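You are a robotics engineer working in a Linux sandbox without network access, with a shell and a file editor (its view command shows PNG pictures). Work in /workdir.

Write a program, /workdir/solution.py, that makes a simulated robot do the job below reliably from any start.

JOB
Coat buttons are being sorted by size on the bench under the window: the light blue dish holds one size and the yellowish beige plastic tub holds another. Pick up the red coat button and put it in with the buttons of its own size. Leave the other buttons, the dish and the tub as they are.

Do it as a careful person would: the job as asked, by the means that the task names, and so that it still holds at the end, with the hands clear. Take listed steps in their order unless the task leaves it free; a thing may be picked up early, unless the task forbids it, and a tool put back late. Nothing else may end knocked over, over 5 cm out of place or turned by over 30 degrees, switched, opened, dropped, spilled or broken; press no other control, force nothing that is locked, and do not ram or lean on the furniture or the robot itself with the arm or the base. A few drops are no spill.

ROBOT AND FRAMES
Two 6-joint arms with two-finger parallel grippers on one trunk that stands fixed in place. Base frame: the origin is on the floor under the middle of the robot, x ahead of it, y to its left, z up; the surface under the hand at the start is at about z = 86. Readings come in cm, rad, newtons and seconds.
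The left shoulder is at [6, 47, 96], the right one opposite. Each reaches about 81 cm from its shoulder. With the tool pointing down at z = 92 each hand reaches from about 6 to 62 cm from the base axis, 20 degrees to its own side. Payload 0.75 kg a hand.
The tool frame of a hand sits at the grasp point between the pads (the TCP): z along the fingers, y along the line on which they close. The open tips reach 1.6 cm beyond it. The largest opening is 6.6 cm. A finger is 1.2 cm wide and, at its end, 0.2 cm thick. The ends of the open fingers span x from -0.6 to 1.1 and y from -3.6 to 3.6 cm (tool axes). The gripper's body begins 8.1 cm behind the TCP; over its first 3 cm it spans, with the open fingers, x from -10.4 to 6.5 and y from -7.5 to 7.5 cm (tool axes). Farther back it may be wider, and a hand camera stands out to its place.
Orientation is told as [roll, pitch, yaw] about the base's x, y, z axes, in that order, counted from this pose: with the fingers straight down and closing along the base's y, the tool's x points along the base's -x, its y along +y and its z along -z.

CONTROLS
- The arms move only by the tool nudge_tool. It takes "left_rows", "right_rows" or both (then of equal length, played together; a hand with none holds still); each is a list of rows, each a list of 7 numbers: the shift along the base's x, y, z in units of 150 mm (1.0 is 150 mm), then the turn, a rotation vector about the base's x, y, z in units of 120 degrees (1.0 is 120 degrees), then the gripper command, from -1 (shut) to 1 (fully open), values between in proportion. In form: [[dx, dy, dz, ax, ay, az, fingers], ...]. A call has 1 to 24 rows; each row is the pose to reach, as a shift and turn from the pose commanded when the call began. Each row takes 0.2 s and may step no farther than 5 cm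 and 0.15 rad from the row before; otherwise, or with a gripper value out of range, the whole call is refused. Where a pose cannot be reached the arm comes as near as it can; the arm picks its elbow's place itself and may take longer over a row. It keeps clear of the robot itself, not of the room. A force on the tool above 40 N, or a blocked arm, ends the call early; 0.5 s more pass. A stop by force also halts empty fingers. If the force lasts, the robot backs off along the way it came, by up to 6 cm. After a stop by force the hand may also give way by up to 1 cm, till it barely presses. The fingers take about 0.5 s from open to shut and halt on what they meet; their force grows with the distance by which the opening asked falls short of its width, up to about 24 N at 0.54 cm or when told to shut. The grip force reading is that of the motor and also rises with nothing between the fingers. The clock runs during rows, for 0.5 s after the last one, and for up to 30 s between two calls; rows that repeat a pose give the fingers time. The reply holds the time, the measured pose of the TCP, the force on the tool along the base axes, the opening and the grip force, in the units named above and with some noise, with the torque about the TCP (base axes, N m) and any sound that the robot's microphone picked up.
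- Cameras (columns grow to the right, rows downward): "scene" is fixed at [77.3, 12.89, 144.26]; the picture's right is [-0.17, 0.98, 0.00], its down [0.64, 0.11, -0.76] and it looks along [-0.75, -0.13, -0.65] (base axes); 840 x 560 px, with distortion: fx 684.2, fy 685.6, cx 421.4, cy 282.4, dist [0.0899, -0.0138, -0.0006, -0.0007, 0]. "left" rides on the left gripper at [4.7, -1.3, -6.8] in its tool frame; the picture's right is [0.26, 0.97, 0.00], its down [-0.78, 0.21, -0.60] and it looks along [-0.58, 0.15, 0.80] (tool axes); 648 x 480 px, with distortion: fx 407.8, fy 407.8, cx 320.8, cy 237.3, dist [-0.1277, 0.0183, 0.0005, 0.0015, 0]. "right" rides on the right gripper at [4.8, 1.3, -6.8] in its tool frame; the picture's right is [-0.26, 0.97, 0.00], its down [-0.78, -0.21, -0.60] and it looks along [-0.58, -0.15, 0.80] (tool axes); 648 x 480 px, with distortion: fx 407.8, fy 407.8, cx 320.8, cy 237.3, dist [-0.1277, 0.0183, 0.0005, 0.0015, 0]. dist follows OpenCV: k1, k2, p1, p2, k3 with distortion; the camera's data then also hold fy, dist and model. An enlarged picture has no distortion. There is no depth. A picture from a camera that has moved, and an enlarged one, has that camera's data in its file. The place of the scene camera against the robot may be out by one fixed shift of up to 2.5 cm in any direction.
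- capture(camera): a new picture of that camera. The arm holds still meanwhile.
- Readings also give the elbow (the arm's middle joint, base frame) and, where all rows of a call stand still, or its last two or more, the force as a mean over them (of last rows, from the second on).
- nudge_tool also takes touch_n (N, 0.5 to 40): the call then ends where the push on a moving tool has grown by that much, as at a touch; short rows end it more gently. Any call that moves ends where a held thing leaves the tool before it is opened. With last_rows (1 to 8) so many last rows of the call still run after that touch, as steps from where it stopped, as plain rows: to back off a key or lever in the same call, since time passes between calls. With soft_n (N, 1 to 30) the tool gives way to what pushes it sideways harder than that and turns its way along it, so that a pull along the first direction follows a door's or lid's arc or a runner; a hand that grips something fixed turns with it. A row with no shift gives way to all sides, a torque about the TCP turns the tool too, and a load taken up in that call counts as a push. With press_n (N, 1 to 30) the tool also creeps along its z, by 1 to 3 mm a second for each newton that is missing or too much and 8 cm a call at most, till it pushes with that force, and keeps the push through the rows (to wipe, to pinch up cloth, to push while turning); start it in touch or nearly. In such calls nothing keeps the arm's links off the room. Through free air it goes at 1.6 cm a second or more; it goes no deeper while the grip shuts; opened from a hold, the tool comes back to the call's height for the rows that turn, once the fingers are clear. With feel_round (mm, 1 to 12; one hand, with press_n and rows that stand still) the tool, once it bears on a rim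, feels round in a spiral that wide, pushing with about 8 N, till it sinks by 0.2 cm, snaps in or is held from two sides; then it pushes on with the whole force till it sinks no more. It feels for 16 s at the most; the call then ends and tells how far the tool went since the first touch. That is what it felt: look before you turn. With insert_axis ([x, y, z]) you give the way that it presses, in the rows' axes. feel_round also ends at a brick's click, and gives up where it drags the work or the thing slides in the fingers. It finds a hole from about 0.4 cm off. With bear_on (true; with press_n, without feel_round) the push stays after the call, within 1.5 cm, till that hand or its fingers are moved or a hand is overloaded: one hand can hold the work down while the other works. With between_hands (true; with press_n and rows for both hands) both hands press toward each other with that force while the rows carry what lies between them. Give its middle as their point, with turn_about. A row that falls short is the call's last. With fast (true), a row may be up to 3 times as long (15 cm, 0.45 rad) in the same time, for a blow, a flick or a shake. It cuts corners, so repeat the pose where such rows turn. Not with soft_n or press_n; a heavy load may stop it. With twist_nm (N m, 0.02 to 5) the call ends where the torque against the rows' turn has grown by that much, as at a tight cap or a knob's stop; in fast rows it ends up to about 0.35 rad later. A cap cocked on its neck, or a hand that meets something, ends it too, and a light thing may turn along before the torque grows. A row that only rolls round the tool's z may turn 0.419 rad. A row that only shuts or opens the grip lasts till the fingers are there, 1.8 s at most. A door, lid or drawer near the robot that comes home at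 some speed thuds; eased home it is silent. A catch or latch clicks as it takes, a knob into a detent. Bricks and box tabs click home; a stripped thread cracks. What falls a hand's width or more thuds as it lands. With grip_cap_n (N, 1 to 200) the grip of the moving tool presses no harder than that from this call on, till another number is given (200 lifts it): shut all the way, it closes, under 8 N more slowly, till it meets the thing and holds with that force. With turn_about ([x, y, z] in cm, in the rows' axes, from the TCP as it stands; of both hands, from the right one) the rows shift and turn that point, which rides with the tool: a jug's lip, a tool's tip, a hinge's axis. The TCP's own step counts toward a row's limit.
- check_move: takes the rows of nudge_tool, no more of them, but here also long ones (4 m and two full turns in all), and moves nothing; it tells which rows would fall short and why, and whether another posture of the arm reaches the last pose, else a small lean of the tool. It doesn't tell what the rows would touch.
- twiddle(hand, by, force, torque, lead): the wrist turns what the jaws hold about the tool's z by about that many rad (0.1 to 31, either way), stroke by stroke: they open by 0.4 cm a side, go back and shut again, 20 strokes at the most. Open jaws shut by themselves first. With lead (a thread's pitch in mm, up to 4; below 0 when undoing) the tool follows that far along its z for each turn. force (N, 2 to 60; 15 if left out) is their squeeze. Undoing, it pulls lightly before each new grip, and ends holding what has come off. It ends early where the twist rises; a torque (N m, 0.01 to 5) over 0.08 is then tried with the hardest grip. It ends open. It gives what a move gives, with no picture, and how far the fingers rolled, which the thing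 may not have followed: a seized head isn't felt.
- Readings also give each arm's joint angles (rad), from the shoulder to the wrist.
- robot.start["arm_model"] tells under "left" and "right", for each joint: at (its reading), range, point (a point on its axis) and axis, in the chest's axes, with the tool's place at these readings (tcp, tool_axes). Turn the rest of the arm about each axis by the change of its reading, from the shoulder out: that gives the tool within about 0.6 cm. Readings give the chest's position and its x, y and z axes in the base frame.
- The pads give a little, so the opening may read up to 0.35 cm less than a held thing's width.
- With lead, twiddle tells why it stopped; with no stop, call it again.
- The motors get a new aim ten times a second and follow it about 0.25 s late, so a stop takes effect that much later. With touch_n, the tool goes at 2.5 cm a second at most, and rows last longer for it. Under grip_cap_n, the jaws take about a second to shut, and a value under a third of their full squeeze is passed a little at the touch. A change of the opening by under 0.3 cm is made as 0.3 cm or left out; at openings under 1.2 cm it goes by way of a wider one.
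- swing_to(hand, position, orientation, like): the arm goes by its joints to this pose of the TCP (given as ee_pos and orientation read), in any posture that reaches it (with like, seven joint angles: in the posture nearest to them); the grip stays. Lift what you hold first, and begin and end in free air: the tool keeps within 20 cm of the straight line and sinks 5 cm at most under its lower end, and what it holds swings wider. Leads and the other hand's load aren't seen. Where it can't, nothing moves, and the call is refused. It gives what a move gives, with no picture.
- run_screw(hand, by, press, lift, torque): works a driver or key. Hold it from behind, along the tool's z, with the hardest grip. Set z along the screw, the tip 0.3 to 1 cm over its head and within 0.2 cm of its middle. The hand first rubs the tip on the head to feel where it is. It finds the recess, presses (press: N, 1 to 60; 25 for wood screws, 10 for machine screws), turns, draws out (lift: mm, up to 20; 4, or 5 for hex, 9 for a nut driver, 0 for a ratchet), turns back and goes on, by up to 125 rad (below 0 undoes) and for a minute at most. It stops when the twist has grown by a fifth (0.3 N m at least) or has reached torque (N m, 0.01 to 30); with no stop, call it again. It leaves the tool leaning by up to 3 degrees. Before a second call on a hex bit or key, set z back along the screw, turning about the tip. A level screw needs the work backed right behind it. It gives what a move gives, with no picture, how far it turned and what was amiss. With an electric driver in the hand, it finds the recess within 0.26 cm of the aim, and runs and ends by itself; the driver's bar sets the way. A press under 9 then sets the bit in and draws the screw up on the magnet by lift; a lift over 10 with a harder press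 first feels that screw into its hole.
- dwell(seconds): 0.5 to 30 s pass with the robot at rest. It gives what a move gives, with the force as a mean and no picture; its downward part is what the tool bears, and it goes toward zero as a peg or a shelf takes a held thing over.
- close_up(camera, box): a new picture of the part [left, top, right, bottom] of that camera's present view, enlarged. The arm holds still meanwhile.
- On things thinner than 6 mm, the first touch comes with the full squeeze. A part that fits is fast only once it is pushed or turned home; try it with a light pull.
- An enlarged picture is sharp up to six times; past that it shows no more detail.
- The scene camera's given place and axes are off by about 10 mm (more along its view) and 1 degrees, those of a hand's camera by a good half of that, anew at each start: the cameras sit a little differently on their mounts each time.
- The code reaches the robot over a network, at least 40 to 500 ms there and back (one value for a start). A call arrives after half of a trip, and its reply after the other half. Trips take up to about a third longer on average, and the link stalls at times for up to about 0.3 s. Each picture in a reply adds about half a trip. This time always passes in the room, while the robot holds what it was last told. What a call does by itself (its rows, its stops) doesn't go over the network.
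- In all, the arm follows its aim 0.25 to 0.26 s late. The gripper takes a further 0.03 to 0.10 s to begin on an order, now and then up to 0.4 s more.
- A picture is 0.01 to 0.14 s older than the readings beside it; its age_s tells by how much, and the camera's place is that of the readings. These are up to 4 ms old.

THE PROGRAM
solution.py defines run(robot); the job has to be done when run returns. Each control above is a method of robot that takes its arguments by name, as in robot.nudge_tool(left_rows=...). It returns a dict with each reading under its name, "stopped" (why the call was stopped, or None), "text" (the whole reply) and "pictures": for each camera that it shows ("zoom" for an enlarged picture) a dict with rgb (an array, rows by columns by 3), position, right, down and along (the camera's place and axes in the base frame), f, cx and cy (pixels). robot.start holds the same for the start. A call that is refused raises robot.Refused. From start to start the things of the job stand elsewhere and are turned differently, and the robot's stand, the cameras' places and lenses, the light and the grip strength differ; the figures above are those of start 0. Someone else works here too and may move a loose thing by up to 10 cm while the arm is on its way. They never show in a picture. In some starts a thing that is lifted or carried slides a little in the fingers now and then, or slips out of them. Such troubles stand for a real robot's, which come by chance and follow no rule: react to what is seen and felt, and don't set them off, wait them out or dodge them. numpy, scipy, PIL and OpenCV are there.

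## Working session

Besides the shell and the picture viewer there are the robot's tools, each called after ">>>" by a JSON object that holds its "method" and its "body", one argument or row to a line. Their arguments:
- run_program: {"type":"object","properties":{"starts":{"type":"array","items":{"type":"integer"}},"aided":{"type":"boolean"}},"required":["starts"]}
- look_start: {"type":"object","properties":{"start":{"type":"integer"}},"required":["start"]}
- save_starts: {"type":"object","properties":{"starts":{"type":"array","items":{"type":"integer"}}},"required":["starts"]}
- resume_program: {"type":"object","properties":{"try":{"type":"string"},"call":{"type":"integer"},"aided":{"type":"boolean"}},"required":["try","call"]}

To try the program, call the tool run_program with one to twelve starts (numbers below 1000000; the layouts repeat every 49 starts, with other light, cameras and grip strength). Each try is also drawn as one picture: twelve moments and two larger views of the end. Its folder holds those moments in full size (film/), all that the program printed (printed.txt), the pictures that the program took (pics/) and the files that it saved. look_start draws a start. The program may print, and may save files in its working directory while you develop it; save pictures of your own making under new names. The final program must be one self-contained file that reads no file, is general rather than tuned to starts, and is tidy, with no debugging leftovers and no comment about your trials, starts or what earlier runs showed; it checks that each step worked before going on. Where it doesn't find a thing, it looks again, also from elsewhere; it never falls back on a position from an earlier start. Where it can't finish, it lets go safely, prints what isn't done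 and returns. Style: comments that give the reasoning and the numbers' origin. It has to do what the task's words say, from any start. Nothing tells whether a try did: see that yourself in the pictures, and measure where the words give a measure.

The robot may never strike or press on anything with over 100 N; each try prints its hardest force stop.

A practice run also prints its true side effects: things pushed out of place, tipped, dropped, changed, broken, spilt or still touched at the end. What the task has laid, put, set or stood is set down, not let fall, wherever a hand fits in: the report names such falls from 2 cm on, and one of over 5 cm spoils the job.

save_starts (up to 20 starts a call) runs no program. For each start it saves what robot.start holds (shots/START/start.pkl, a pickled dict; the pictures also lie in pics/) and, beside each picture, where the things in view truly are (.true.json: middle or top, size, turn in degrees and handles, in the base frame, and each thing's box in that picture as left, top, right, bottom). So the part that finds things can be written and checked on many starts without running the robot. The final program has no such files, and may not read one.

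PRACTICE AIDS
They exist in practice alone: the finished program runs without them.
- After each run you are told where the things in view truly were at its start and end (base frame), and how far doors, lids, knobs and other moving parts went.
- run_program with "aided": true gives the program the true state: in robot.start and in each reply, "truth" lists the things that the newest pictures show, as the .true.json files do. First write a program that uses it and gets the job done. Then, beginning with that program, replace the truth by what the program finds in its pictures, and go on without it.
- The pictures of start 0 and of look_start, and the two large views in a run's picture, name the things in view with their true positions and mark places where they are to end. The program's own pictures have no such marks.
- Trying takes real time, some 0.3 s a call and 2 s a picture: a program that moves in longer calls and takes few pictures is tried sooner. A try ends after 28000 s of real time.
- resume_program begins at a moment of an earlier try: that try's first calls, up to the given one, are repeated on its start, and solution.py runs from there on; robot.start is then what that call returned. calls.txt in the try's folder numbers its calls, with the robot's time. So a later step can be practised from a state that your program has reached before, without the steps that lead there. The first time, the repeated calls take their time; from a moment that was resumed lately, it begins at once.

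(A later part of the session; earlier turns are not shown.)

```bash
cd /workdir && cat solution.py | sed -n 1,420p
```

```text
"""Put the red coat button in with the buttons of its own size.

The hand works turned half round and leaning outward. Its camera then looks
straight down, and its bulky housing trails behind, away from what stands on
the bench. Dish, tub, button and fingertips are fitted to the pictures together
with the errors of the arm, because a pinch on a rim 0.4 cm high needs
millimetres and the readings alone are out by degrees.

Lengths are in cm, angles in rad, places in the base frame.
"""
import itertools

import cv2
import numpy as np
from scipy import ndimage
from scipy.spatial import ConvexHull
from scipy.spatial.transform import Rotation

HANDS = ("left", "right")
UP = np.array([0.0, 0.0, 1.0])
BENCH = 86.0        # the work surface, from the robot's description
OPEN = 6.6          # largest opening, from the robot's description
THICK = 0.4         # thickness of a coat button
FLOOR = 0.4         # a tray's buttons lie this far above the bench
WALL = 0.3          # thickness of a tray's wall
PLAY = 1.4          # how much wider than the button the fingers are opened to take it
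RELEASE = 0.9       # and to let it go: the pads' give of 0.35 cm, and 0.3 cm a side
SQUEEZE = 8.0       # N; ample for a few grams, and a button that slips from it isn't shot across the bench
HOVER = 12.0        # height above the bench from which the fingertips come down in a straight line
TRAVEL = BENCH + 25     # the hands start about this high, clear of what stands on the bench
TRAYS = {"dish": (15.0, 11.0, 3.0), "tub": (20.0, 12.0, 5.0)}   # outer length, width, height


class Setback(Exception):
    """A step did not work, but may at another attempt."""


class Impasse(Exception):
    """The job cannot be done."""


def turn(vector):
    return Rotation.from_rotvec(vector).as_matrix()


def about(axis, angle):
    """Rotation matrices about the x, y or z axis (0, 1, 2), for one angle or an array of them."""
    cos, sin = np.cos(angle), np.sin(angle)
    i, j = (axis + 1) % 3, (axis + 2) % 3
    out = np.zeros(np.shape(angle) + (3, 3))
    out[..., axis, axis] = 1
    out[..., i, i], out[..., j, j], out[..., j, i], out[..., i, j] = cos, cos, sin, -sin
    return out


def unit(vector):
    return vector / np.linalg.norm(vector, axis=-1, keepdims=True)


def camera_pose(picture):
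    axes = np.array([picture["right"], picture["down"], picture["along"]], float).T
    return np.array(picture["position"], float), Rotation.from_matrix(axes).as_matrix()


def prism(outline, height):
    return np.vstack([np.c_[outline, np.full(len(outline), z)] for z in (0.0, height)])


def circle(radius, count=24):
    angle = np.arange(count) * 2 * np.pi / count
    return radius * np.c_[np.cos(angle), np.sin(angle)]


def tray_shape(name):
    """Corner points of a tray: a box whose upright edges are rounded to 0.9 cm."""
    length, width, height = TRAYS[name]
    arc = circle(0.9, 20) @ about(2, np.pi / 20)[:2, :2]
    return prism(arc + np.sign(arc) * [length / 2 - 0.9, width / 2 - 0.9], height)


# The last 2.5 cm of one finger in tool axes, y counted from its pad, as the hand cameras show it:
# four corners of the tip, then the same four edges farther up.
FINGER = np.array([[-0.21, -0.02, 1.64], [-0.26, 0.17, 1.60], [0.76, 0.00, 1.68], [0.76, 0.15, 1.70],
                   [-1.07, 0.22, -0.80], [-0.85, 0.82, -0.90], [1.38, 0.00, -0.90], [1.27, 1.17, -0.78]])


def finger_shape(width, side, length=2.5):
    points = np.vstack([FINGER[:4], FINGER[:4] + (FINGER[4:] - FINGER[:4]) * length / 2.5])
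    return (points + [0, width / 2, 0]) * [1, side, 1]


# Midway between the fingers' corners that touch the bench first when the hand leans outward.
TIP = FINGER[0] * [1, 0, 1]
# The near face of the gripper's body and its far face 3 cm behind, from the robot's description.
BODY = np.array(list(itertools.product(np.linspace(-10.4, 6.5, 6), np.linspace(-7.5, 7.5, 5), [-8.1, -11.1])))


# ---------------------------------------------------------------------------------------------
# The arms

class Arm:
    """One arm. Postures are six angles: waist, shoulder, elbow, forearm roll, wrist, spin.

    The left arm's angles are mirrored, so that the same formulas serve both arms.
    """

    # Tool axes in a frame whose x runs along the fingers.
    TOOL = about(1, -np.pi / 2) @ np.diag([-1.0, 1.0, -1.0])
    # Half of each joint's dead band: friction holds a joint till its aim is this far ahead. Only
    # shoulder and elbow need it taken up; the light wrist joints would chatter.
    SLACK = np.array([1.0, 19.0, 5.0, 0.0, 0.0, 0.0]) * 1e-3
    STRAIGHT = 0.42     # least elbow angle: 13 degrees short of straight costs only 0.4 cm of reach
    # A straighter elbow levers up the joints' friction, which can then pass for a force of 40 N.
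    BENT = 1.0

    def __init__(self, robot, hand):
        self.robot, self.hand = robot, hand
        model = robot.start["arm_model"][hand]
        self.side = -np.sign(model["axis"][0][2])       # +1 for the arm on the left
        self.signs = np.array([-self.side, 1, 1, -self.side, 1, -self.side])
        point = np.array(model["point"])
        upper = point[3] - point[1]
        self.shoulder = point[1] + robot.start["chest position"]
        self.lengths = [np.linalg.norm(v) for v in (upper, point[5] - point[3], model["tcp"] - point[5])]
        # The upper arm is cranked: it leans out, toward the wrist, by more than the shoulder reads.
        self.crank = np.arctan2(upper[:2] @ unit((point[5] - point[1])[:2]), upper[2]) - model["at"][1]
        self.low, self.high = np.delete(model["range"], 2, axis=0).T + [[0.1], [-0.1]]
        self.low[2] = self.STRAIGHT + 0.06
        self.read(robot.start)
        self.aim = self.q.copy()        # the posture last commanded
        self.wound = np.zeros(6)        # where each joint stands within its dead band
        self.grip = OPEN
        self.stops = 0                  # calls in a row that were cut short
        place, axes = camera_pose(robot.start["pictures"][hand])
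        tcp, tool = self.chain(self.q)[2:]
        self.mount = (place - tcp) @ tool, tool.T @ axes        # the camera in tool axes

    def read(self, reply):
        self.q = np.delete(reply[self.hand + "_joint angles"], 2) * self.signs
        self.width = reply[self.hand + "_width"]

    @property
    def holding(self):
        """Told to shut, but kept apart by more than any slack in the fingers."""
        return self.grip == 0 and self.width > 1.0

    @property
    def turned_out(self):
        """Pointing away from the robot's middle, as it may at the start."""
        return self.q[0] * self.side > 0.2

    def chain(self, q):
        """Elbow, wrist, TCP and tool axes of one posture or of an array of them."""
        waist, shoulder, elbow, roll, wrist, spin = np.moveaxis(q, -1, 0)
        upper = about(2, waist) @ about(1, shoulder + self.crank - np.pi / 2)
        fore = about(2, waist) @ about(1, shoulder + elbow - np.pi / 2)
        axes = fore @ about(0, roll) @ about(1, wrist) @ about(0, spin) @ self.TOOL
        at_elbow = self.shoulder + self.lengths[0] * upper[..., 0]
        at_wrist = at_elbow + self.lengths[1] * fore[..., 0]
        return at_elbow, at_wrist, at_wrist + self.lengths[2] * axes[..., 2], axes

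    def solve(self, tcp, axes):
        """The elbow-up posture for a pose, or for arrays of them. Out of reach, it falls short."""
        a, b, c = self.lengths
        x, y, z = np.moveaxis(tcp - c * axes[..., 2] - self.shoulder, -1, 0)
        bend = np.arccos(np.clip((x * x + y * y + z * z - a * a - b * b) / (2 * a * b), -1, 1))
        bend = np.maximum(bend, self.STRAIGHT - self.crank)
        rise = np.arctan2(z, np.hypot(x, y)) + np.arctan2(b * np.sin(bend), a + b * np.cos(bend))
        waist = np.arctan2(y, x)
        rest = np.swapaxes(about(2, waist) @ about(1, bend - rise), -1, -2) @ axes @ self.TOOL.T
        return np.stack([waist, np.pi / 2 - rise - self.crank, bend + self.crank,
                         np.arctan2(rest[..., 1, 0], -rest[..., 2, 0]),
                         np.arccos(np.clip(rest[..., 0, 0], -1, 1)),
                         np.arctan2(rest[..., 0, 1], rest[..., 0, 2])], axis=-1)

    def allows(self, q):
        """Within the joints' ranges, and clear of the straight wrist where roll and spin flip over."""
        return np.all((q > self.low) & (q < self.high), axis=-1) & (q[..., 4] > 0.3) & (abs(q[..., 3]) < 1.4)

    def nudge(self, shifts, turns):
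        rows = np.c_[shifts / 15, np.degrees(turns) / 120, np.full(len(shifts), 2 * self.grip / OPEN - 1)]
        reply = self.robot.nudge_tool(**{self.hand + "_rows": rows.tolist()}, grip_cap_n=SQUEEZE)
        self.read(reply)
        return reply

    def play(self, aims):
        """Command these postures, a row each. False if the move was cut short, but may be taken up again."""
        tcp, axes = self.chain(np.array(aims))[2:]
        from_tcp, from_axes = self.chain(self.aim)[2:]
        before, held = self.q, self.holding
        reply = self.nudge(tcp - from_tcp, Rotation.from_matrix(axes @ from_axes.T).as_rotvec())
        self.wound = np.clip(self.wound + (aims[-1] - self.aim) - (self.q - before), -self.SLACK, self.SLACK)
        self.aim = aims[-1]
        fault = reply["stopped"]
        if "out of reach" in reply["text"]:
            # The call has ended there, with the aim at full stretch. 0.6 cm less bends the elbow by 0.3 rad.
            fault = fault or "at the end of its reach"
            self.nudge(np.outer([0.6, 0.6], unit(self.shoulder - self.chain(self.q)[1])), np.zeros((2, 3)))
        self.stops = self.stops + 1 if fault else 0
        if fault:
            self.aim, self.wound = self.q.copy(), np.zeros(6)       # the next move counts from where it stands
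        if held and (not self.holding or "left the tool" in (fault or "")):
            self.grip = max(self.width, PLAY)
            raise Setback("the button has slipped from between the fingers")
        if self.stops > (3 if self.q[2] < self.BENT else 0):
            raise Setback(f"the {self.hand} arm was {fault}")
        return not fault

    def follow(self, path, step=3.0):
        """Go through these postures, at most `step` cm a row."""
        # Sag and friction make the aim lead the joints. Keeping that lead corrects what the last move
        # missed; 0.15 rad is twice the most that they ever need.
        lead = np.clip(self.aim - self.q, -0.15, 0.15)
        wound, aims = self.wound, [self.aim]
        for before, q in zip([self.q, *path], path):
            # A joint that turns back gets its dead band taken up, short of the far edge by 30 % in
            # case its friction is less.
            way = np.sign(q - before) * (abs(q - before) > 0.002)
            take_up = way * np.maximum(0.7 * self.SLACK - way * wound, 0)
            lead, wound = lead + take_up, wound + take_up
            aim = q + lead
            aim[2] = max(aim[2], self.STRAIGHT - 0.08)      # past straight, corrections would run away
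            aims += self.split(aims[-1], aim, step)
        aims = aims[1:] + aims[-1:]     # the last row twice, to come to rest
        # 20 rows a call keep its turn, which counts from the call's start, under half a turn.
        for first in range(0, len(aims), 20):
            if not self.play(aims[first:first + 20]):
                break

    def split(self, start, end, step):
        """Rows from one posture to another within `step` cm and 0.12 rad each (0.15 is the limit)."""
        for count in itertools.count(2):     # a single row would jerk, and the wrist overshoot
            rows = np.linspace(start, end, count + 1)
            tcp, axes = self.chain(rows)[2:]
            turns = Rotation.from_matrix(axes[1:] @ np.swapaxes(axes[:-1], 1, 2)).magnitude()
            if (np.linalg.norm(np.diff(tcp, axis=0), axis=1).max() <= step and turns.max() <= 0.12
                    and abs(end - start).max() <= 0.2 * count):
                return list(rows[1:])

    def settle(self, q, within):
        """Correct toward a posture till the readings are within so many cm, and 1 degree."""
        tcp, axes = self.chain(q)[2:]
        undone = 0      # corrections that the hand doesn't follow pile up as a push, of about 12 N a cm
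        for corrections in itertools.count():
            now_tcp, now_axes = self.chain(self.q)[2:]
            off, askew = np.linalg.norm(tcp - now_tcp), np.linalg.norm(axes - now_axes) / np.sqrt(2)
            if off < within and askew < np.radians(1) or corrections == 6 or undone > 1.2:
                break
            self.follow([q])
            undone = undone + off if np.linalg.norm(self.chain(self.q)[2] - now_tcp) < off / 4 else 0
        # Friction may leave a little over, which the next picture shows; more means that something holds it.
        if off > within + 1.5 or askew > np.radians(6):
            raise Setback("the hand did not get where it was sent")

    def dip(self, depth):
        """Lower the hand by the shoulder alone. Several joints don't set off together, and would scrape."""
        reach = np.linalg.norm((self.chain(self.q)[2] - self.shoulder)[:2])
        self.follow([self.q + [0, depth / reach, 0, 0, 0, 0]], step=0.8)

    def set_grip(self, width):
        """Open or shut to this width. Eight rows give the fingers their delay, and a second to move."""
        self.grip = float(np.clip(width, 0, OPEN))
        while not self.play([self.aim] * 8):
            pass        # a stop halts the fingers too


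# A stance is (x, y, z, heading, lean): the fingers close level, with their TIP at x, y, z, and lean out
# along the heading with the camera on top. These functions take one stance or an array of them.

def tool_pose(stance):
    axes = about(2, stance[..., 3]) @ about(1, -stance[..., 4]) @ np.diag([1.0, -1.0, -1.0])
    return stance[..., :3] - axes @ TIP, axes


def raised(stance, height):
    """The stance lifted, and drawn back as far as a swing about the shoulder does: this keeps it in reach."""
    z, heading, lean = np.moveaxis(stance[..., 2:], -1, 0)
    # The wrist is 23 cm behind the tips and, on a stretched arm, 55 cm out from the shoulder at z = 96.
    wrist = z + 23 * np.cos(lean) - 96
    back, none = ((wrist + height) ** 2 - wrist ** 2) / (2 * 55), np.zeros_like(z)
    return stance + np.stack([-back * np.cos(heading), -back * np.sin(heading), none + height, none, none], -1)


# ---------------------------------------------------------------------------------------------
# Pictures

class View:
    """One picture: its camera, and how much each pixel looks like each of the things."""

    WOOD = np.array([220.0, 180.0, 130.0], np.float32)      # the bench's colour in plain light

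    def __init__(self, picture):
        self.focus = np.array([picture["f"], picture.get("fy", picture["f"])])
        self.centre = np.array([picture["cx"], picture["cy"]])
        self.dist = np.array(picture.get("dist", np.zeros(5)), float)
        self.pose = camera_pose(picture)
        self.hidden = np.zeros(picture["rgb"].shape[:2], bool)      # what the hand's own fingers cover
        self.fitted = set()         # the things that were found in it
        self.grade(np.ascontiguousarray(picture["rgb"]))

    def balanced(self, rgb, clipped):
        """The picture without the camera's brightness, colour cast and overexposure."""
        # The bench is the commonest warm colour in every picture, and is scaled to WOOD.
        hue, strength, value = np.moveaxis(cv2.cvtColor(rgb, cv2.COLOR_RGB2HSV), 2, 0)
        warm = (hue > 8) & (hue < 23) & (strength > 45) & (strength < 170) & (value > 70) & ~clipped.any(axis=2)
        warm &= value > 0.7 * np.percentile(value[warm], 80) if warm.any() else False     # not the floor
        wood = np.median(rgb[warm], axis=0) if warm.sum() > 2000 else self.WOOD
        red, green, blue = np.moveaxis(rgb / wood, 2, 0)
        # Wood clips in red first and then in green, the dish in blue. These get what they likely had.
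        bleached = clipped[..., 0] & ~clipped[..., 2]
        green = np.where(bleached & clipped[..., 1], np.maximum(green, blue), green)
        red = np.where(bleached, np.maximum(red, green), red)
        image = np.dstack([red, green, blue]) * self.WOOD
        image[..., 2] = np.where(clipped[..., 2], image.max(axis=2), image[..., 2])
        return cv2.GaussianBlur(np.float32(image), (0, 0), 0.7)

    def grade(self, rgb):
        """Score each pixel for each of the things, and mark those that pass."""
        clipped = rgb > 251
        self.image = self.balanced(rgb, clipped)
        self.chroma = self.image / (self.image.sum(axis=2, keepdims=True) + 1)
        red, green, blue = np.moveaxis(self.image, 2, 0)
        r, g, b = np.moveaxis(self.chroma, 2, 0)
        lit = self.image.max(axis=2) > 90
        # The tub is a little yellower than the bench, which overexposure hides. Its rim always shows in
        # blue, as a line 5 px wide and a fifth brighter than what lies beside it.
        yellow = (g - b - 1.25 * (r - g)) / 0.045
        ridge = lit * cv2.morphologyEx(blue, cv2.MORPH_TOPHAT, np.ones((9, 9))) / (0.2 * blue + 4)
        # Each score is 0 on wood, however it is shaded, and about 1 on the thing.
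        self.score = {"dish": (b - r + 0.17) / 0.24,
                      "tub": np.maximum(yellow, ridge),
                      "red": (red * self.WOOD[1] / self.WOOD[0] - green) / 130,
                      "fingers": -self.image.max(axis=2) / self.WOOD[0]}
        # Red has no more green than blue, even when glare turns it pink; orange and wood have.
        self.mask = {"dish": lit & (self.score["dish"] > 0.7),
                     "tub": lit & ((yellow > 0.3) & (self.score["dish"] < 0.6) | clipped[..., 0]),
                     "red": (red - green > 35) & (r - g > 0.08) & (green - blue < 0.22 * (red - green))}
        # Glare whitens the grain in streaks; a white thing is broader than their 2 cm.
        glare = cv2.morphologyEx(np.uint8(clipped.all(axis=2)), cv2.MORPH_TOPHAT, np.ones((25, 25))) > 0
        self.wood = lit & (abs(self.score["dish"]) < 0.42) & (yellow > -1) | glare      # the tub passes too
        self.tub_rim = (ridge > 0.5) & ndimage.minimum_filter(self.wood, 9)

    def project(self, points, pose=None):
        place, axes = pose or self.pose
        seen = (points - place) @ axes
        x, y = np.moveaxis(seen[..., :2] / np.maximum(seen[..., 2:], 0.3), -1, 0)
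        k1, k2, p1, p2, k3 = self.dist
        rr = np.minimum(x * x + y * y, 2.0)      # the lens formula folds back far outside the picture
        scale = 1 + rr * (k1 + rr * (k2 + rr * k3))
        shift = np.clip([2 * p1 * x * y + p2 * (rr + 2 * x * x), 2 * p2 * x * y + p1 * (rr + 2 * y * y)], -.1, .1)
        return np.stack([x * scale + shift[0], y * scale + shift[1]], axis=-1) * self.focus + self.centre

    def ground(self, pixels, height):
        """Where the rays through these pixels meet the level plane at this height."""
        flat = ((np.asarray(pixels, float) - self.centre) / self.focus).reshape(-1, 1, 2)
        flat = cv2.undistortPoints(flat, np.eye(3), self.dist)[:, 0]
        place, axes = self.pose
        rays = np.c_[flat, np.ones(len(flat))] @ axes.T
        return place + rays * (height - place[2]) / np.minimum(rays[:, 2:], -1e-3)

    def cover(self, shapes, margin):
        """The pixels within `margin` of these convex shapes."""
        cover = np.zeros(self.hidden.shape, np.uint8)
        for shape in shapes:
            cv2.fillConvexPoly(cover, cv2.convexHull(self.project(shape).astype(np.int32)), 1)
        return cv2.dilate(cover, np.ones((2 * margin + 1,) * 2)) > 0

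    def calm(self):
        """The pixels of wood with no edge within half a cell of PLAN, as seen from travelling height."""
        edges = cv2.Canny(np.clip(self.image[..., 1], 0, 255).astype(np.uint8), 40, 90)
        return self.wood & (cv2.dilate(edges, np.ones((9, 9))) == 0)

    def pick(self, image, pixels, outside):
        """The values of an image at these pixels; `outside` off the picture and behind the fingers."""
        image = np.where(self.hidden, outside, image).astype(np.float32)
        return ndimage.map_coordinates(image, [pixels[..., 1], pixels[..., 0]], order=1, cval=outside)

    def outline(self, shape, pose):
        """Points 3 px apart round a convex shape's outline: as mixes of its corners, and normals."""
        seen = (shape - pose[0]) @ pose[1]
        if seen[:, 2].min() < 1.0:
            return np.zeros((0, len(shape))), np.zeros((0, 2))
        flat = seen[:, :2] / seen[:, 2:]
        hull = ConvexHull(flat).vertices
        corner = np.eye(len(shape))
        mixes, ways = [], []
        for a, b in zip(hull, np.roll(hull, -1)):
            count = int(np.clip(np.linalg.norm(flat[a] - flat[b]) * self.focus[0] / 3, 1, 150))
            part = (np.arange(count)[:, None] + 0.5) / count
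            mixes.append((1 - part) * corner[a] + part * corner[b])
            ways.append(np.tile(corner[b] - corner[a], (count, 1)))
        mixes, ways = np.vstack(mixes), np.vstack(ways)
        along = unit(self.project((mixes + 1e-3 * ways) @ shape, pose) - self.project(mixes @ shape, pose))
        return mixes, np.c_[along[:, 1], -along[:, 0]]

    def edges(self, name, pixels, normals, reach):
        """Where a thing's score falls most along each normal, within `reach` px.

        Returns these places, which of them are true edges, and which could be looked at at all.
        """
        offsets = np.arange(-reach - 3, reach + 3.1, 0.5)
        line = self.pick(self.score[name], pixels[:, None] + offsets[:, None] * normals[:, None], np.nan)
        # The mean of 3 px inside less that of 3 px outside.
        fall = sum(np.roll(line, k, axis=1) - np.roll(line, -k, axis=1) for k in range(1, 7))[:, 6:-6] / 6
        fall = np.nan_to_num(fall, nan=-1.0)
        best = fall.argmax(axis=1)
        inner = np.clip(best, 1, fall.shape[1] - 2)
        before, peak, after = (fall[np.arange(len(fall)), inner + k] for k in (-1, 0, 1))
        offset = offsets[6 + inner] + 0.25 * (before - after) / np.minimum(before - 2 * peak + after, -1e-6)
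        found = (best == inner) & (peak > 0.2) & (before > 0) & (after > 0)
        return pixels + offset[:, None] * normals, found, fall[:, fall.shape[1] // 2] > -1

    def disc(self, contour, height):
        """Middle, diameter and roundness of the button with this outline, its top at this height.

        The diameter is taken across the line of sight, where the button's side adds nothing to it.
        """
        points = self.ground(cv2.convexHull(contour)[:, 0], height)[:, :2]
        along = unit(points.mean(axis=0) - self.pose[0][:2] + 1e-6)
        axes = np.array([along, [-along[1], along[0]]])
```

```bash
cd /workdir && cat solution.py | sed -n 420,800p
```

```text
        axes = np.array([along, [-along[1], along[0]]])
        low, high = (points @ axes.T).min(axis=0), (points @ axes.T).max(axis=0)
        # The outline runs through the middles of the outermost pixels: half a pixel short each side.
        pixel = (points.mean(axis=0) - self.pose[0][:2]) @ self.pose[1][:2, 2]
        pixel = (pixel + (height - self.pose[0][2]) * self.pose[1][2, 2]) / self.focus[0]
        length, diameter = high - low + pixel
        area = cv2.contourArea(points.astype(np.float32)) if len(points) > 2 else 0.0
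        roundness = area / (np.pi / 4 * max(length - pixel, diameter - pixel, 0.1) ** 2)
        return (low + high) / 2 @ axes, diameter, roundness

    def red_discs(self, height=BENCH + THICK):
        """Red things of a button's size that lie amid bench or tray, the roundest first."""
        mask = cv2.morphologyEx((self.mask["red"] & ~self.hidden).astype(np.uint8), cv2.MORPH_CLOSE, np.ones((3, 3)))
        support = self.wood | self.mask["dish"] | self.mask["tub"] | (self.image.min(axis=2) > 180)
        found = []
        for contour in cv2.findContours(mask, cv2.RETR_EXTERNAL, cv2.CHAIN_APPROX_NONE)[0]:
            if len(contour) < 16:
                continue
            middle, diameter, roundness = self.disc(contour, height)
            ring = np.c_[middle + circle(diameter / 2 + 1.2), np.full(24, height)]
            ring = self.pick(support, self.project(ring), np.nan)
            # Half the ring has to be bench: the red shoes on the rack below it have none round them.
            if 1.2 < diameter < 5 and roundness > 0.35 and np.nansum(ring) >= max(6, 0.5 * np.isfinite(ring).sum()):
                found.append((middle, diameter, roundness))
        return sorted(found, key=lambda disc: -disc[2])

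    def find_tray(self, name):
        """A tray's likeliest pose (x, y, yaw), to a cell and 5 degrees, and the share of it that shows there."""
        length, width, height = TRAYS[name]
        # A cell under the tray shows its colour both at the bench's height and at the rim's.
        signs = np.where(self.mask[name], 1.0, -1.0)
        evidence = np.minimum(*(self.pick(signs, self.project(PLAN + UP * z), 0) for z in (BENCH, BENCH + height)))
        # The dish's colour ends at its border; the tub's is too like the bench's, so its rim has to show there.
        border, band = -evidence, (0, 2)
        if name == "tub":
            line = cv2.blur(np.float32(self.tub_rim), (11, 11)) > 0.15      # wider than a cell, and without specks
            border, band = self.pick(line, self.project(PLAN + UP * (BENCH + height)), 0), (-0.4, 0.1)
        span = np.arange(-28, 29) * CELL
        stencil = np.stack(np.meshgrid(span, span, indexing="ij"), -1)
        yaws, match = np.radians(np.arange(-90, 90, 5)), []
        for yaw in yaws:
            beyond = (abs(stencil @ about(2, yaw)[:2, :2]) - [length / 2, width / 2]).max(axis=2)
            parts = [(evidence, beyond < 0), (border, (beyond > band[0]) & (beyond < band[1]))]
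            match.append(np.minimum(*(cv2.filter2D(plan, -1, part / part.sum(), borderType=cv2.BORDER_CONSTANT)
                                      for plan, part in parts)))
        k, i, j = np.unravel_index(np.argmax(match), np.shape(match))
        return np.r_[PLAN[i, j, :2], yaws[k]], match[k][i, j]

    def buttons_in(self, name, pose):
        """Middle, diameter and roundness of whatever differs in colour from a tray's floor."""
        length, width, _ = TRAYS[name]
        height = BENCH + FLOOR + THICK
        inside = np.ones(self.hidden.shape, bool)
        for z in (height, BENCH + TRAYS[name][2]):      # the floor, as far as it shows through the rim
            corners = np.array([[1, 1], [-1, 1], [-1, -1], [1, -1]]) * [length / 2 - 0.4, width / 2 - 0.4]
            border = np.vstack([np.linspace(a, b, 8) for a, b in zip(corners, np.roll(corners, -1, axis=0))])
            pixels = self.project(placed(np.c_[border, np.full(len(border), z - BENCH)], pose))
            inside &= cv2.fillPoly(np.zeros(inside.shape, np.uint8), [pixels.astype(np.int32)], 1) > 0
        inside &= ~self.hidden
        if inside.sum() < 200:
            return []
        # Shade shifts the floor's chroma by up to 0.05; a coloured button differs by 0.2.
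        odd = np.linalg.norm(self.chroma - np.median(self.chroma[inside], axis=0), axis=2) > 0.09
        odd = cv2.morphologyEx((odd & inside).astype(np.uint8), cv2.MORPH_CLOSE, np.ones((3, 3)))
        contours = cv2.findContours(odd, cv2.RETR_EXTERNAL, cv2.CHAIN_APPROX_NONE)[0]
        within = ndimage.binary_erosion(inside, iterations=2)       # a button cut off would measure small
        discs = [self.disc(contour, height) for contour in contours
                 if len(contour) >= 16 and within[contour[:, 0, 1], contour[:, 0, 0]].all()]
        return [disc for disc in discs if 1.2 < disc[1] < 5 and disc[2] > 0.7]


def placed(shape, pose):
    """A shape stood on the bench at pose = (x, y, yaw)."""
    return shape @ about(2, pose[2]).T + [pose[0], pose[1], BENCH]


# The plan of all that the arms can reach, in cells of half a centimetre.
CELL = 0.5
PLAN = np.stack(np.meshgrid(np.arange(10, 90, CELL), np.arange(-65, 65, CELL), [0.0], indexing="ij"), -1)[:, :, 0]


# ---------------------------------------------------------------------------------------------
# What is known

class World:
    """Where the things are and how the arms err, kept as one Kalman filter over all pictures."""

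    # The spread of each unknown before it is seen.
    # An arm: its six joints' offsets (together the stated 2 to 6 degrees, most of it in the wrist), then
    # turn and shift of its camera on the mount (stated: a good half of 1 degree and 1 cm).
    ARM = [0.015] * 3 + [0.04] * 3 + [0.005] * 3 + [0.5] * 3
    SPREAD = {"left": ARM, "right": ARM,
              "wobble": [0.007] * 3 + [0.2] * 3 + [0.05],       # turn, shift, opening: new in each picture
              "dish": [10, 10, 1], "tub": [10, 10, 1],          # x, y, yaw
              "red": [10, 10], "size": [0.5]}                   # x, y; the red button's diameter

    def __init__(self):
        ends = np.cumsum([len(spread) for spread in self.SPREAD.values()])
        self.slot = {name: slice(end - len(spread), end) for (name, spread), end in zip(self.SPREAD.items(), ends)}
        self.state = np.zeros(ends[-1])
        self.cov = np.diag(np.concatenate(list(self.SPREAD.values())) ** 2)
        self.known = set()
        self.leeway = 1.0       # the room that a plan likes to leave between the hand and a tray
        self.glimpses = {}      # share and place of a thing that has shown too little of itself to be fitted
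        self.others = {name: [] for name in TRAYS}      # each tray's buttons: x, y in its axes, diameter
        self.bare = np.zeros(PLAN.shape[:2])            # the pictures' votes for bare bench, less those against
        self.front = np.zeros(len(PLAN))                # their votes for each row of PLAN as its front edge

    def __getitem__(self, name):
        return self.state[self.slot[name]]

    def forgetting(self, name, value):
        """State and covariance with all that was learnt about one unknown replaced by a guess."""
        state, cov, slot = self.state.copy(), self.cov.copy(), self.slot[name]
        state[slot], cov[slot], cov[:, slot] = value, 0, 0
        cov[slot, slot] = np.diag(np.square(self.SPREAD[name]))
        return state, cov

    def tool(self, arm, state=None):
        """Where the TCP truly is, and the true tool axes."""
        state = self.state if state is None else state
        tcp, axes = arm.chain(arm.q + state[self.slot[arm.hand]][:6])[2:]
        wobble = state[self.slot["wobble"]]
        return tcp + wobble[3:6], turn(wobble[:3]) @ axes

    def posture(self, arm, tcp, axes):
        """The readings at which the tool truly has this pose."""
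        wobble = self["wobble"]
        return arm.solve(tcp - wobble[3:6], turn(-wobble[:3]) @ axes) - self[arm.hand][:6]

    def scene(self, arm, name, state):
        """The camera's true pose, and a thing's convex parts."""
        tcp, axes = self.tool(arm, state)
        error = state[self.slot[arm.hand]]
        pose = tcp + axes @ (arm.mount[0] + error[9:]), axes @ turn(error[6:9]) @ arm.mount[1]
        if name == "fingers":
            width = arm.width + state[self.slot["wobble"]][6]
            return pose, [finger_shape(width, side) @ axes.T + tcp for side in (-1, 1)]
        if name == "red":
            disc = prism(circle(state[self.slot["size"]][0] / 2), THICK)
            return pose, [disc + [*state[self.slot["red"]], self.level(state[self.slot["red"]])]]
        return pose, [placed(tray_shape(name), state[self.slot[name]])]

    def fit(self, view, arm, name, reach, guess=None, moved=False):
        """Snap a thing's outline to the edges within `reach` px, and learn from it if it fits.

        The outline starts at `guess`, if given. With `moved`, the thing's earlier place is forgotten.
        """
        prior, cov = self.forgetting(name, guess) if moved else (self.state, self.cov)
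        state, firmness = prior.copy(), np.linalg.inv(cov)
        if guess is not None:
            state[self.slot[name]] = guess
        steps = 1e-3 * np.sqrt(np.diag(cov))
        # An edge is good to 1.5 px. The tub's colour is so near the bench's that whole sides may slip.
        blur, trust = (4.0, 0.25) if name == "tub" else (1.5, 1.0)
        if name != "fingers":       # from close by, it shows that the shapes are only good to 0.8 mm
            blur = max(blur, 0.08 * view.focus[0] / (view.pose[0][2] - BENCH))
        for reach in np.round(np.geomspace(reach, 2 * blur, 6)):
            pose, parts = self.scene(arm, name, state)
            matches, visible = [], 0
            for part in parts:
                mixes, normals = view.outline(part, pose)
                edges, found, seen = view.edges(name, view.project(mixes @ part, pose), normals, reach)
                if name == "fingers":       # the outline's far end is where the model ends, not the finger
                    seen &= mixes[:, :4].sum(axis=1) > 0.1
                if name == "tub":           # its foot fades into its shadow
                    seen &= mixes @ part[:, 2] > BENCH + 2.5
                visible += seen.sum()
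                matches.append([array[found & seen] for array in (mixes, edges, normals)])

            def misses(estimate):
                pose, parts = self.scene(arm, name, estimate)
                return np.concatenate([((view.project(mixes @ part, pose) - edges) * normals).sum(axis=1)
                                       for part, (mixes, edges, normals) in zip(parts, matches)])

            miss = misses(state)
            if len(miss) < 16:
                return False
            slopes = np.array([misses(state + step) - miss for step in np.diag(steps)]).T / steps
            change = np.zeros(len(state))
            for _ in range(4):
                weights = trust / (max(blur, reach / 4) ** 2 + 3 * (miss + slopes @ change) ** 2)   # Cauchy
                total = firmness + slopes.T @ (slopes * weights[:, None])
                change = np.linalg.solve(total, firmness @ (prior - state) - slopes.T @ (weights * miss))
            state += change
        share = (abs(misses(state)) < blur).sum() / visible
        surprise = (state - prior) @ firmness @ (state - prior)
        # A picture fixes about seven numbers, so chance gives a surprise over 30 once in 10000 times.
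        if share < 0.75 or surprise > 30:
            return False
        self.state, self.cov = state, np.linalg.inv(total)
        self.glimpses.pop(name, None)
        view.fitted.add(name)
        view.pose = self.scene(arm, name, state)[0]
        return True

    def learn(self, view, arm):
        """Fit all that a picture from this arm's camera shows."""
        self.state, self.cov = self.forgetting("wobble", 0)
        self.fit_fingers(view, arm)
        view.pose = self.scene(arm, "fingers", self.state)[0]
        tcp, axes = self.tool(arm)
        in_hand = [finger_shape(arm.width, side, 7.0) @ axes.T + tcp for side in (-1, 1)]
        if arm.holding:
            in_hand.append(prism(circle(self["size"][0] / 2 + 0.5), THICK) + tcp + axes @ TIP)
        view.hidden = view.cover(in_hand, 8)
        # The readings may be out by 1.2 cm at the fingertips and by 4 degrees farther off.
        reach = max(1.2 / (view.pose[0][2] - BENCH), 0.07) * view.focus[0]
        for name in [*TRAYS] + ["red"] * (not arm.holding):
            if name not in self.known or not self.fit(view, arm, name, reach):
                self.find_anew(view, arm, name)
        for name in view.fitted & set(TRAYS):
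            self.note_buttons(view, name)
        if view.fitted - {"fingers"}:
            self.survey(view, arm)

    def note_buttons(self, view, tray):
        """Add the buttons that a picture shows in a tray: glare or a finger may hide one in any of them."""
        pose, others = self[tray], self.others[tray]
        for middle, diameter, _ in view.buttons_in(tray, pose):
            if "red" in view.fitted and np.linalg.norm(middle - self["red"]) < 1:
                continue
            seen = np.r_[(middle - pose[:2]) @ about(2, pose[2])[:2, :2], diameter]
            same = [other for other in others if np.linalg.norm(other[:2] - seen[:2]) < diameter / 2]
            if same:
                same[0] += (seen - same[0]) / 3
            else:
                others.append(seen)

    def survey(self, view, arm):
        """Let a picture vote on where the bench is bare, and on where its front edge runs."""
        things = self.known - set(HANDS)
        low = view.cover([self.scene(arm, name, self.state)[1][0] for name in things], 12)
        for name in {"dish", "red"} - things:
            low |= ndimage.binary_dilation(view.mask[name], iterations=6)
        pixels = view.project(PLAN + UP * (BENCH + 0.5))
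        # Widening all else by 2 px keeps thin legs on the plan. Older votes fade, so that a thing that
        # has been moved comes to show where it is now.
        bare = ndimage.binary_erosion(view.wood | low, iterations=2, border_value=1)
        votes = view.pick(np.where(bare, 1, -1), pixels, 0)
        self.bare += votes - 0.2 * abs(votes) * self.bare
        # The floor is of wood too. Level with a thing there is bench, and it goes on to the first edge.
        start = int((max(self[name][0] for name in things) - PLAN[0, 0, 0]) / CELL)
        calm = view.pick(view.calm() & ~low, pixels, np.nan)[start::-1]
        ends = (calm > 0.5).argmin(axis=0)
        seen = (ends > 0) & np.isfinite(calm[ends, np.arange(len(ends))])
        np.add.at(self.front, start - ends[seen], 1)

    def fit_fingers(self, view, arm):
        # The camera may sit 1.5 cm off on its mount, which is 60 px at the fingertips.
        if self.fit(view, arm, "fingers", 10 if arm.hand in self.known else 60):
            self.known.add(arm.hand)

    def find_anew(self, view, arm, name):
        """Search the whole picture for a thing that hasn't been seen yet, or may have been moved."""
        if name == "red":
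            guess, size, share = next(iter(view.red_discs()), (None, None, 0))
            if share and name not in self.known:
                self.state, self.cov = self.forgetting("size", size)
        else:
            guess, share = view.find_tray(name)
        tries = [False, True] if name in self.known else [True]
        # A third of a tray holds two sides or more, which fix its pose; a tenth is worth a second look.
        if share > 0.35 and any(self.fit(view, arm, name, 28, guess, moved) for moved in tries):
            self.known.add(name)
        elif share > self.glimpses.get(name, [0.1])[0]:
            self.glimpses[name] = share, guess[:2]

    def beyond(self, name, points):
        """How far these points lie outside a tray's outline, in plan; below 0 within it."""
        pose = self[name]
        over = abs((points[..., :2] - pose[:2]) @ about(2, pose[2])[:2, :2]) - np.divide(TRAYS[name][:2], 2)
        return np.linalg.norm(np.maximum(over, 0), axis=-1) + np.minimum(over.max(axis=-1), 0)

    def tray_at(self, point):
        return next((name for name in TRAYS if name in self.known and self.beyond(name, point) < 0), None)

    def level(self, point):
        """The height of what a button would lie on at this place."""
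        return BENCH + (FLOOR if self.tray_at(point) else 0)

    def low_room(self, points, may_enter):
        """The distance from these points to the nearest tray; if they may enter it, to its walls and buttons."""
        room = np.full(points.shape[:-1], np.inf)
        above = points[..., 2] - BENCH
        for name in self.known & set(TRAYS):
            aside = self.beyond(name, points)
            if may_enter:
                aside = abs(aside + WALL / 2) - WALL / 2
            room = np.minimum(room, np.hypot(np.maximum(aside, 0), np.maximum(above - TRAYS[name][2], 0)))
            for x, y, diameter in self.others[name]:
                aside = np.linalg.norm((points - placed([x, y, 0], self[name]))[..., :2], axis=-1) - diameter / 2
                room = np.minimum(room, np.hypot(np.maximum(aside, 0), np.maximum(above - FLOOR - THICK, 0)))
        return room

    def on_bench(self):
        """The cells of PLAN behind the bench's front edge: the row with most votes before the nearest thing."""
        nearest = min(self[name][0] for name in self.known - set(HANDS)) if self.known - set(HANDS) else 99
        votes = ndimage.uniform_filter1d(self.front, 3) * (PLAN[:, 0, 0] < nearest)
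        return PLAN[..., 0] > (PLAN[votes.argmax(), 0, 0] + 1 if votes.max() > 3 else nearest)

    def tall(self):
        """The cells of PLAN on which something else stands; how high it is, the pictures don't tell."""
        return ndimage.binary_opening((self.bare < 0) & self.on_bench() & (self.tray_room(PLAN) > 2), np.ones((2, 2)))

    def tray_room(self, points):
        rooms = [self.beyond(name, points) for name in self.known & set(TRAYS)]
        return np.min(rooms + [np.full(points.shape[:-1], 99.0)], axis=0)


def distance_to(cells, points):
    """The distance in plan from points to the nearest of these cells of PLAN."""
    field = ndimage.distance_transform_edt(~cells) * CELL if cells.any() else np.full(cells.shape, 99.0)
    index = np.moveaxis((points[..., :2] - PLAN[0, 0, :2]) / CELL, -1, 0)
    return ndimage.map_coordinates(field, index, order=1, mode="nearest")


# ---------------------------------------------------------------------------------------------
# Choosing stances

# Costs are sums of squares, with 8 degrees more lean as the unit. On that scale a change of arms is
# worth 14 degrees; a second pick-up by the other hand, or a whole turn of the hand, is worth 23.
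CHANGE, HANDOVER, WHOLE_TURN = 3.0, 8.0, 8.0


def stances_at(arm, points, leans):
    """All headings and these leans at these points, how little each is liked, and its point's index.

    A heading straight out from the shoulder would put the spin at the end of its range. Turned 0.3 rad
    toward straight ahead, the hand trails back to the bench's front edge, where nothing stands.
    """
    offsets = np.r_[-0.8:-0.1:0.15, 0.2:1.2:0.1]
    index, offset, lean = (grid.ravel() for grid in np.meshgrid(np.arange(len(points)), offsets, leans))
    out = points[index] - arm.shoulder
    stances = np.c_[points[index], np.arctan2(out[:, 1], out[:, 0]) + arm.side * offset, lean]
    return stances, ((offset - 0.3) / 0.3) ** 2, index


def in_place(stances, shape):
    """A shape in tool axes, as it lies at each of these stances."""
    tcp, axes = tool_pose(stances)
    return tcp[:, None] + shape @ np.swapaxes(axes, 1, 2)


def crowding(world, arm, stances, berth=8.0):
    """A penalty for each stance: for a stretched arm, and for housing or forearm near a tall thing.

    Only a tall thing's foot is on the plan, so the berth allows for what stands out higher up.
    Out of reach, the penalty is infinite.
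    """
    q = world.posture(arm, *tool_pose(stances))
    elbow, wrist = arm.chain(q)[:2]
    taken = world.tall()
    # The forearm is about 3 cm thick round its axis.
    room = np.minimum(distance_to(taken, in_place(stances, BODY)).min(axis=1),
                      distance_to(taken, np.linspace(wrist, elbow, 6, axis=1)).min(axis=1) - 3)
    penalty = (np.maximum(berth - room, 0) / 1.5) ** 2 + (np.maximum(arm.BENT - q[:, 2], 0) / 0.3) ** 2
    return np.where(arm.allows(q), penalty, np.inf)


def tightness(world, stances, carrying):
    """A penalty for each stance that comes too near a tray or its buttons; infinite if it touches anything."""
    opening = world["size"][0] + (RELEASE if carrying else PLAY)
    # Points 0.5 cm apart along the fingers' edges can't pass on both sides of a wall with room to spare.
    fingers = [finger_shape(opening, side, length)[4:] for side in (-1, 1) for length in np.arange(0, 7, 0.5)]
    body, slim = in_place(stances, BODY), in_place(stances, np.vstack(fingers))
    if carrying:
        slim = np.hstack([slim, stances[:, None, :3] + np.c_[circle(world["size"][0] / 2, 8), np.zeros(8)]])
    # The housing needs 0.6 cm more over the bench: 3 degrees of error in the lean lower it so much.
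    room = np.hstack([world.low_room(slim, True), world.low_room(body, False), body[..., 2] - BENCH - 0.6]).min(axis=1)
    free = (room > 0.1) & (distance_to(world.tall(), body).min(axis=1) > CELL)
    return np.where(free, (np.maximum(world.leeway - room, 0) / 0.25) ** 2, np.inf)


def plan_view(world, arm, point):
    """A stance at travelling height that shows this point on the bench between the fingertips, or None."""
    # The gap between the open fingers shows 16 cm of bench, so the aim may be a little beside the point.
    # A far point shows beyond the fingertips, which spares reaching toward the wall.
    nearer = np.outer([8, 12, 16, 20], unit(arm.shoulder[:2] - point))
    aims = np.insert(point + np.vstack([[0, 0], circle(2.5, 6), circle(5.0, 8), nearer]), 2, BENCH, axis=1)
    stances, cost, index = stances_at(arm, aims, np.radians(np.arange(28, 45, 2)))
```

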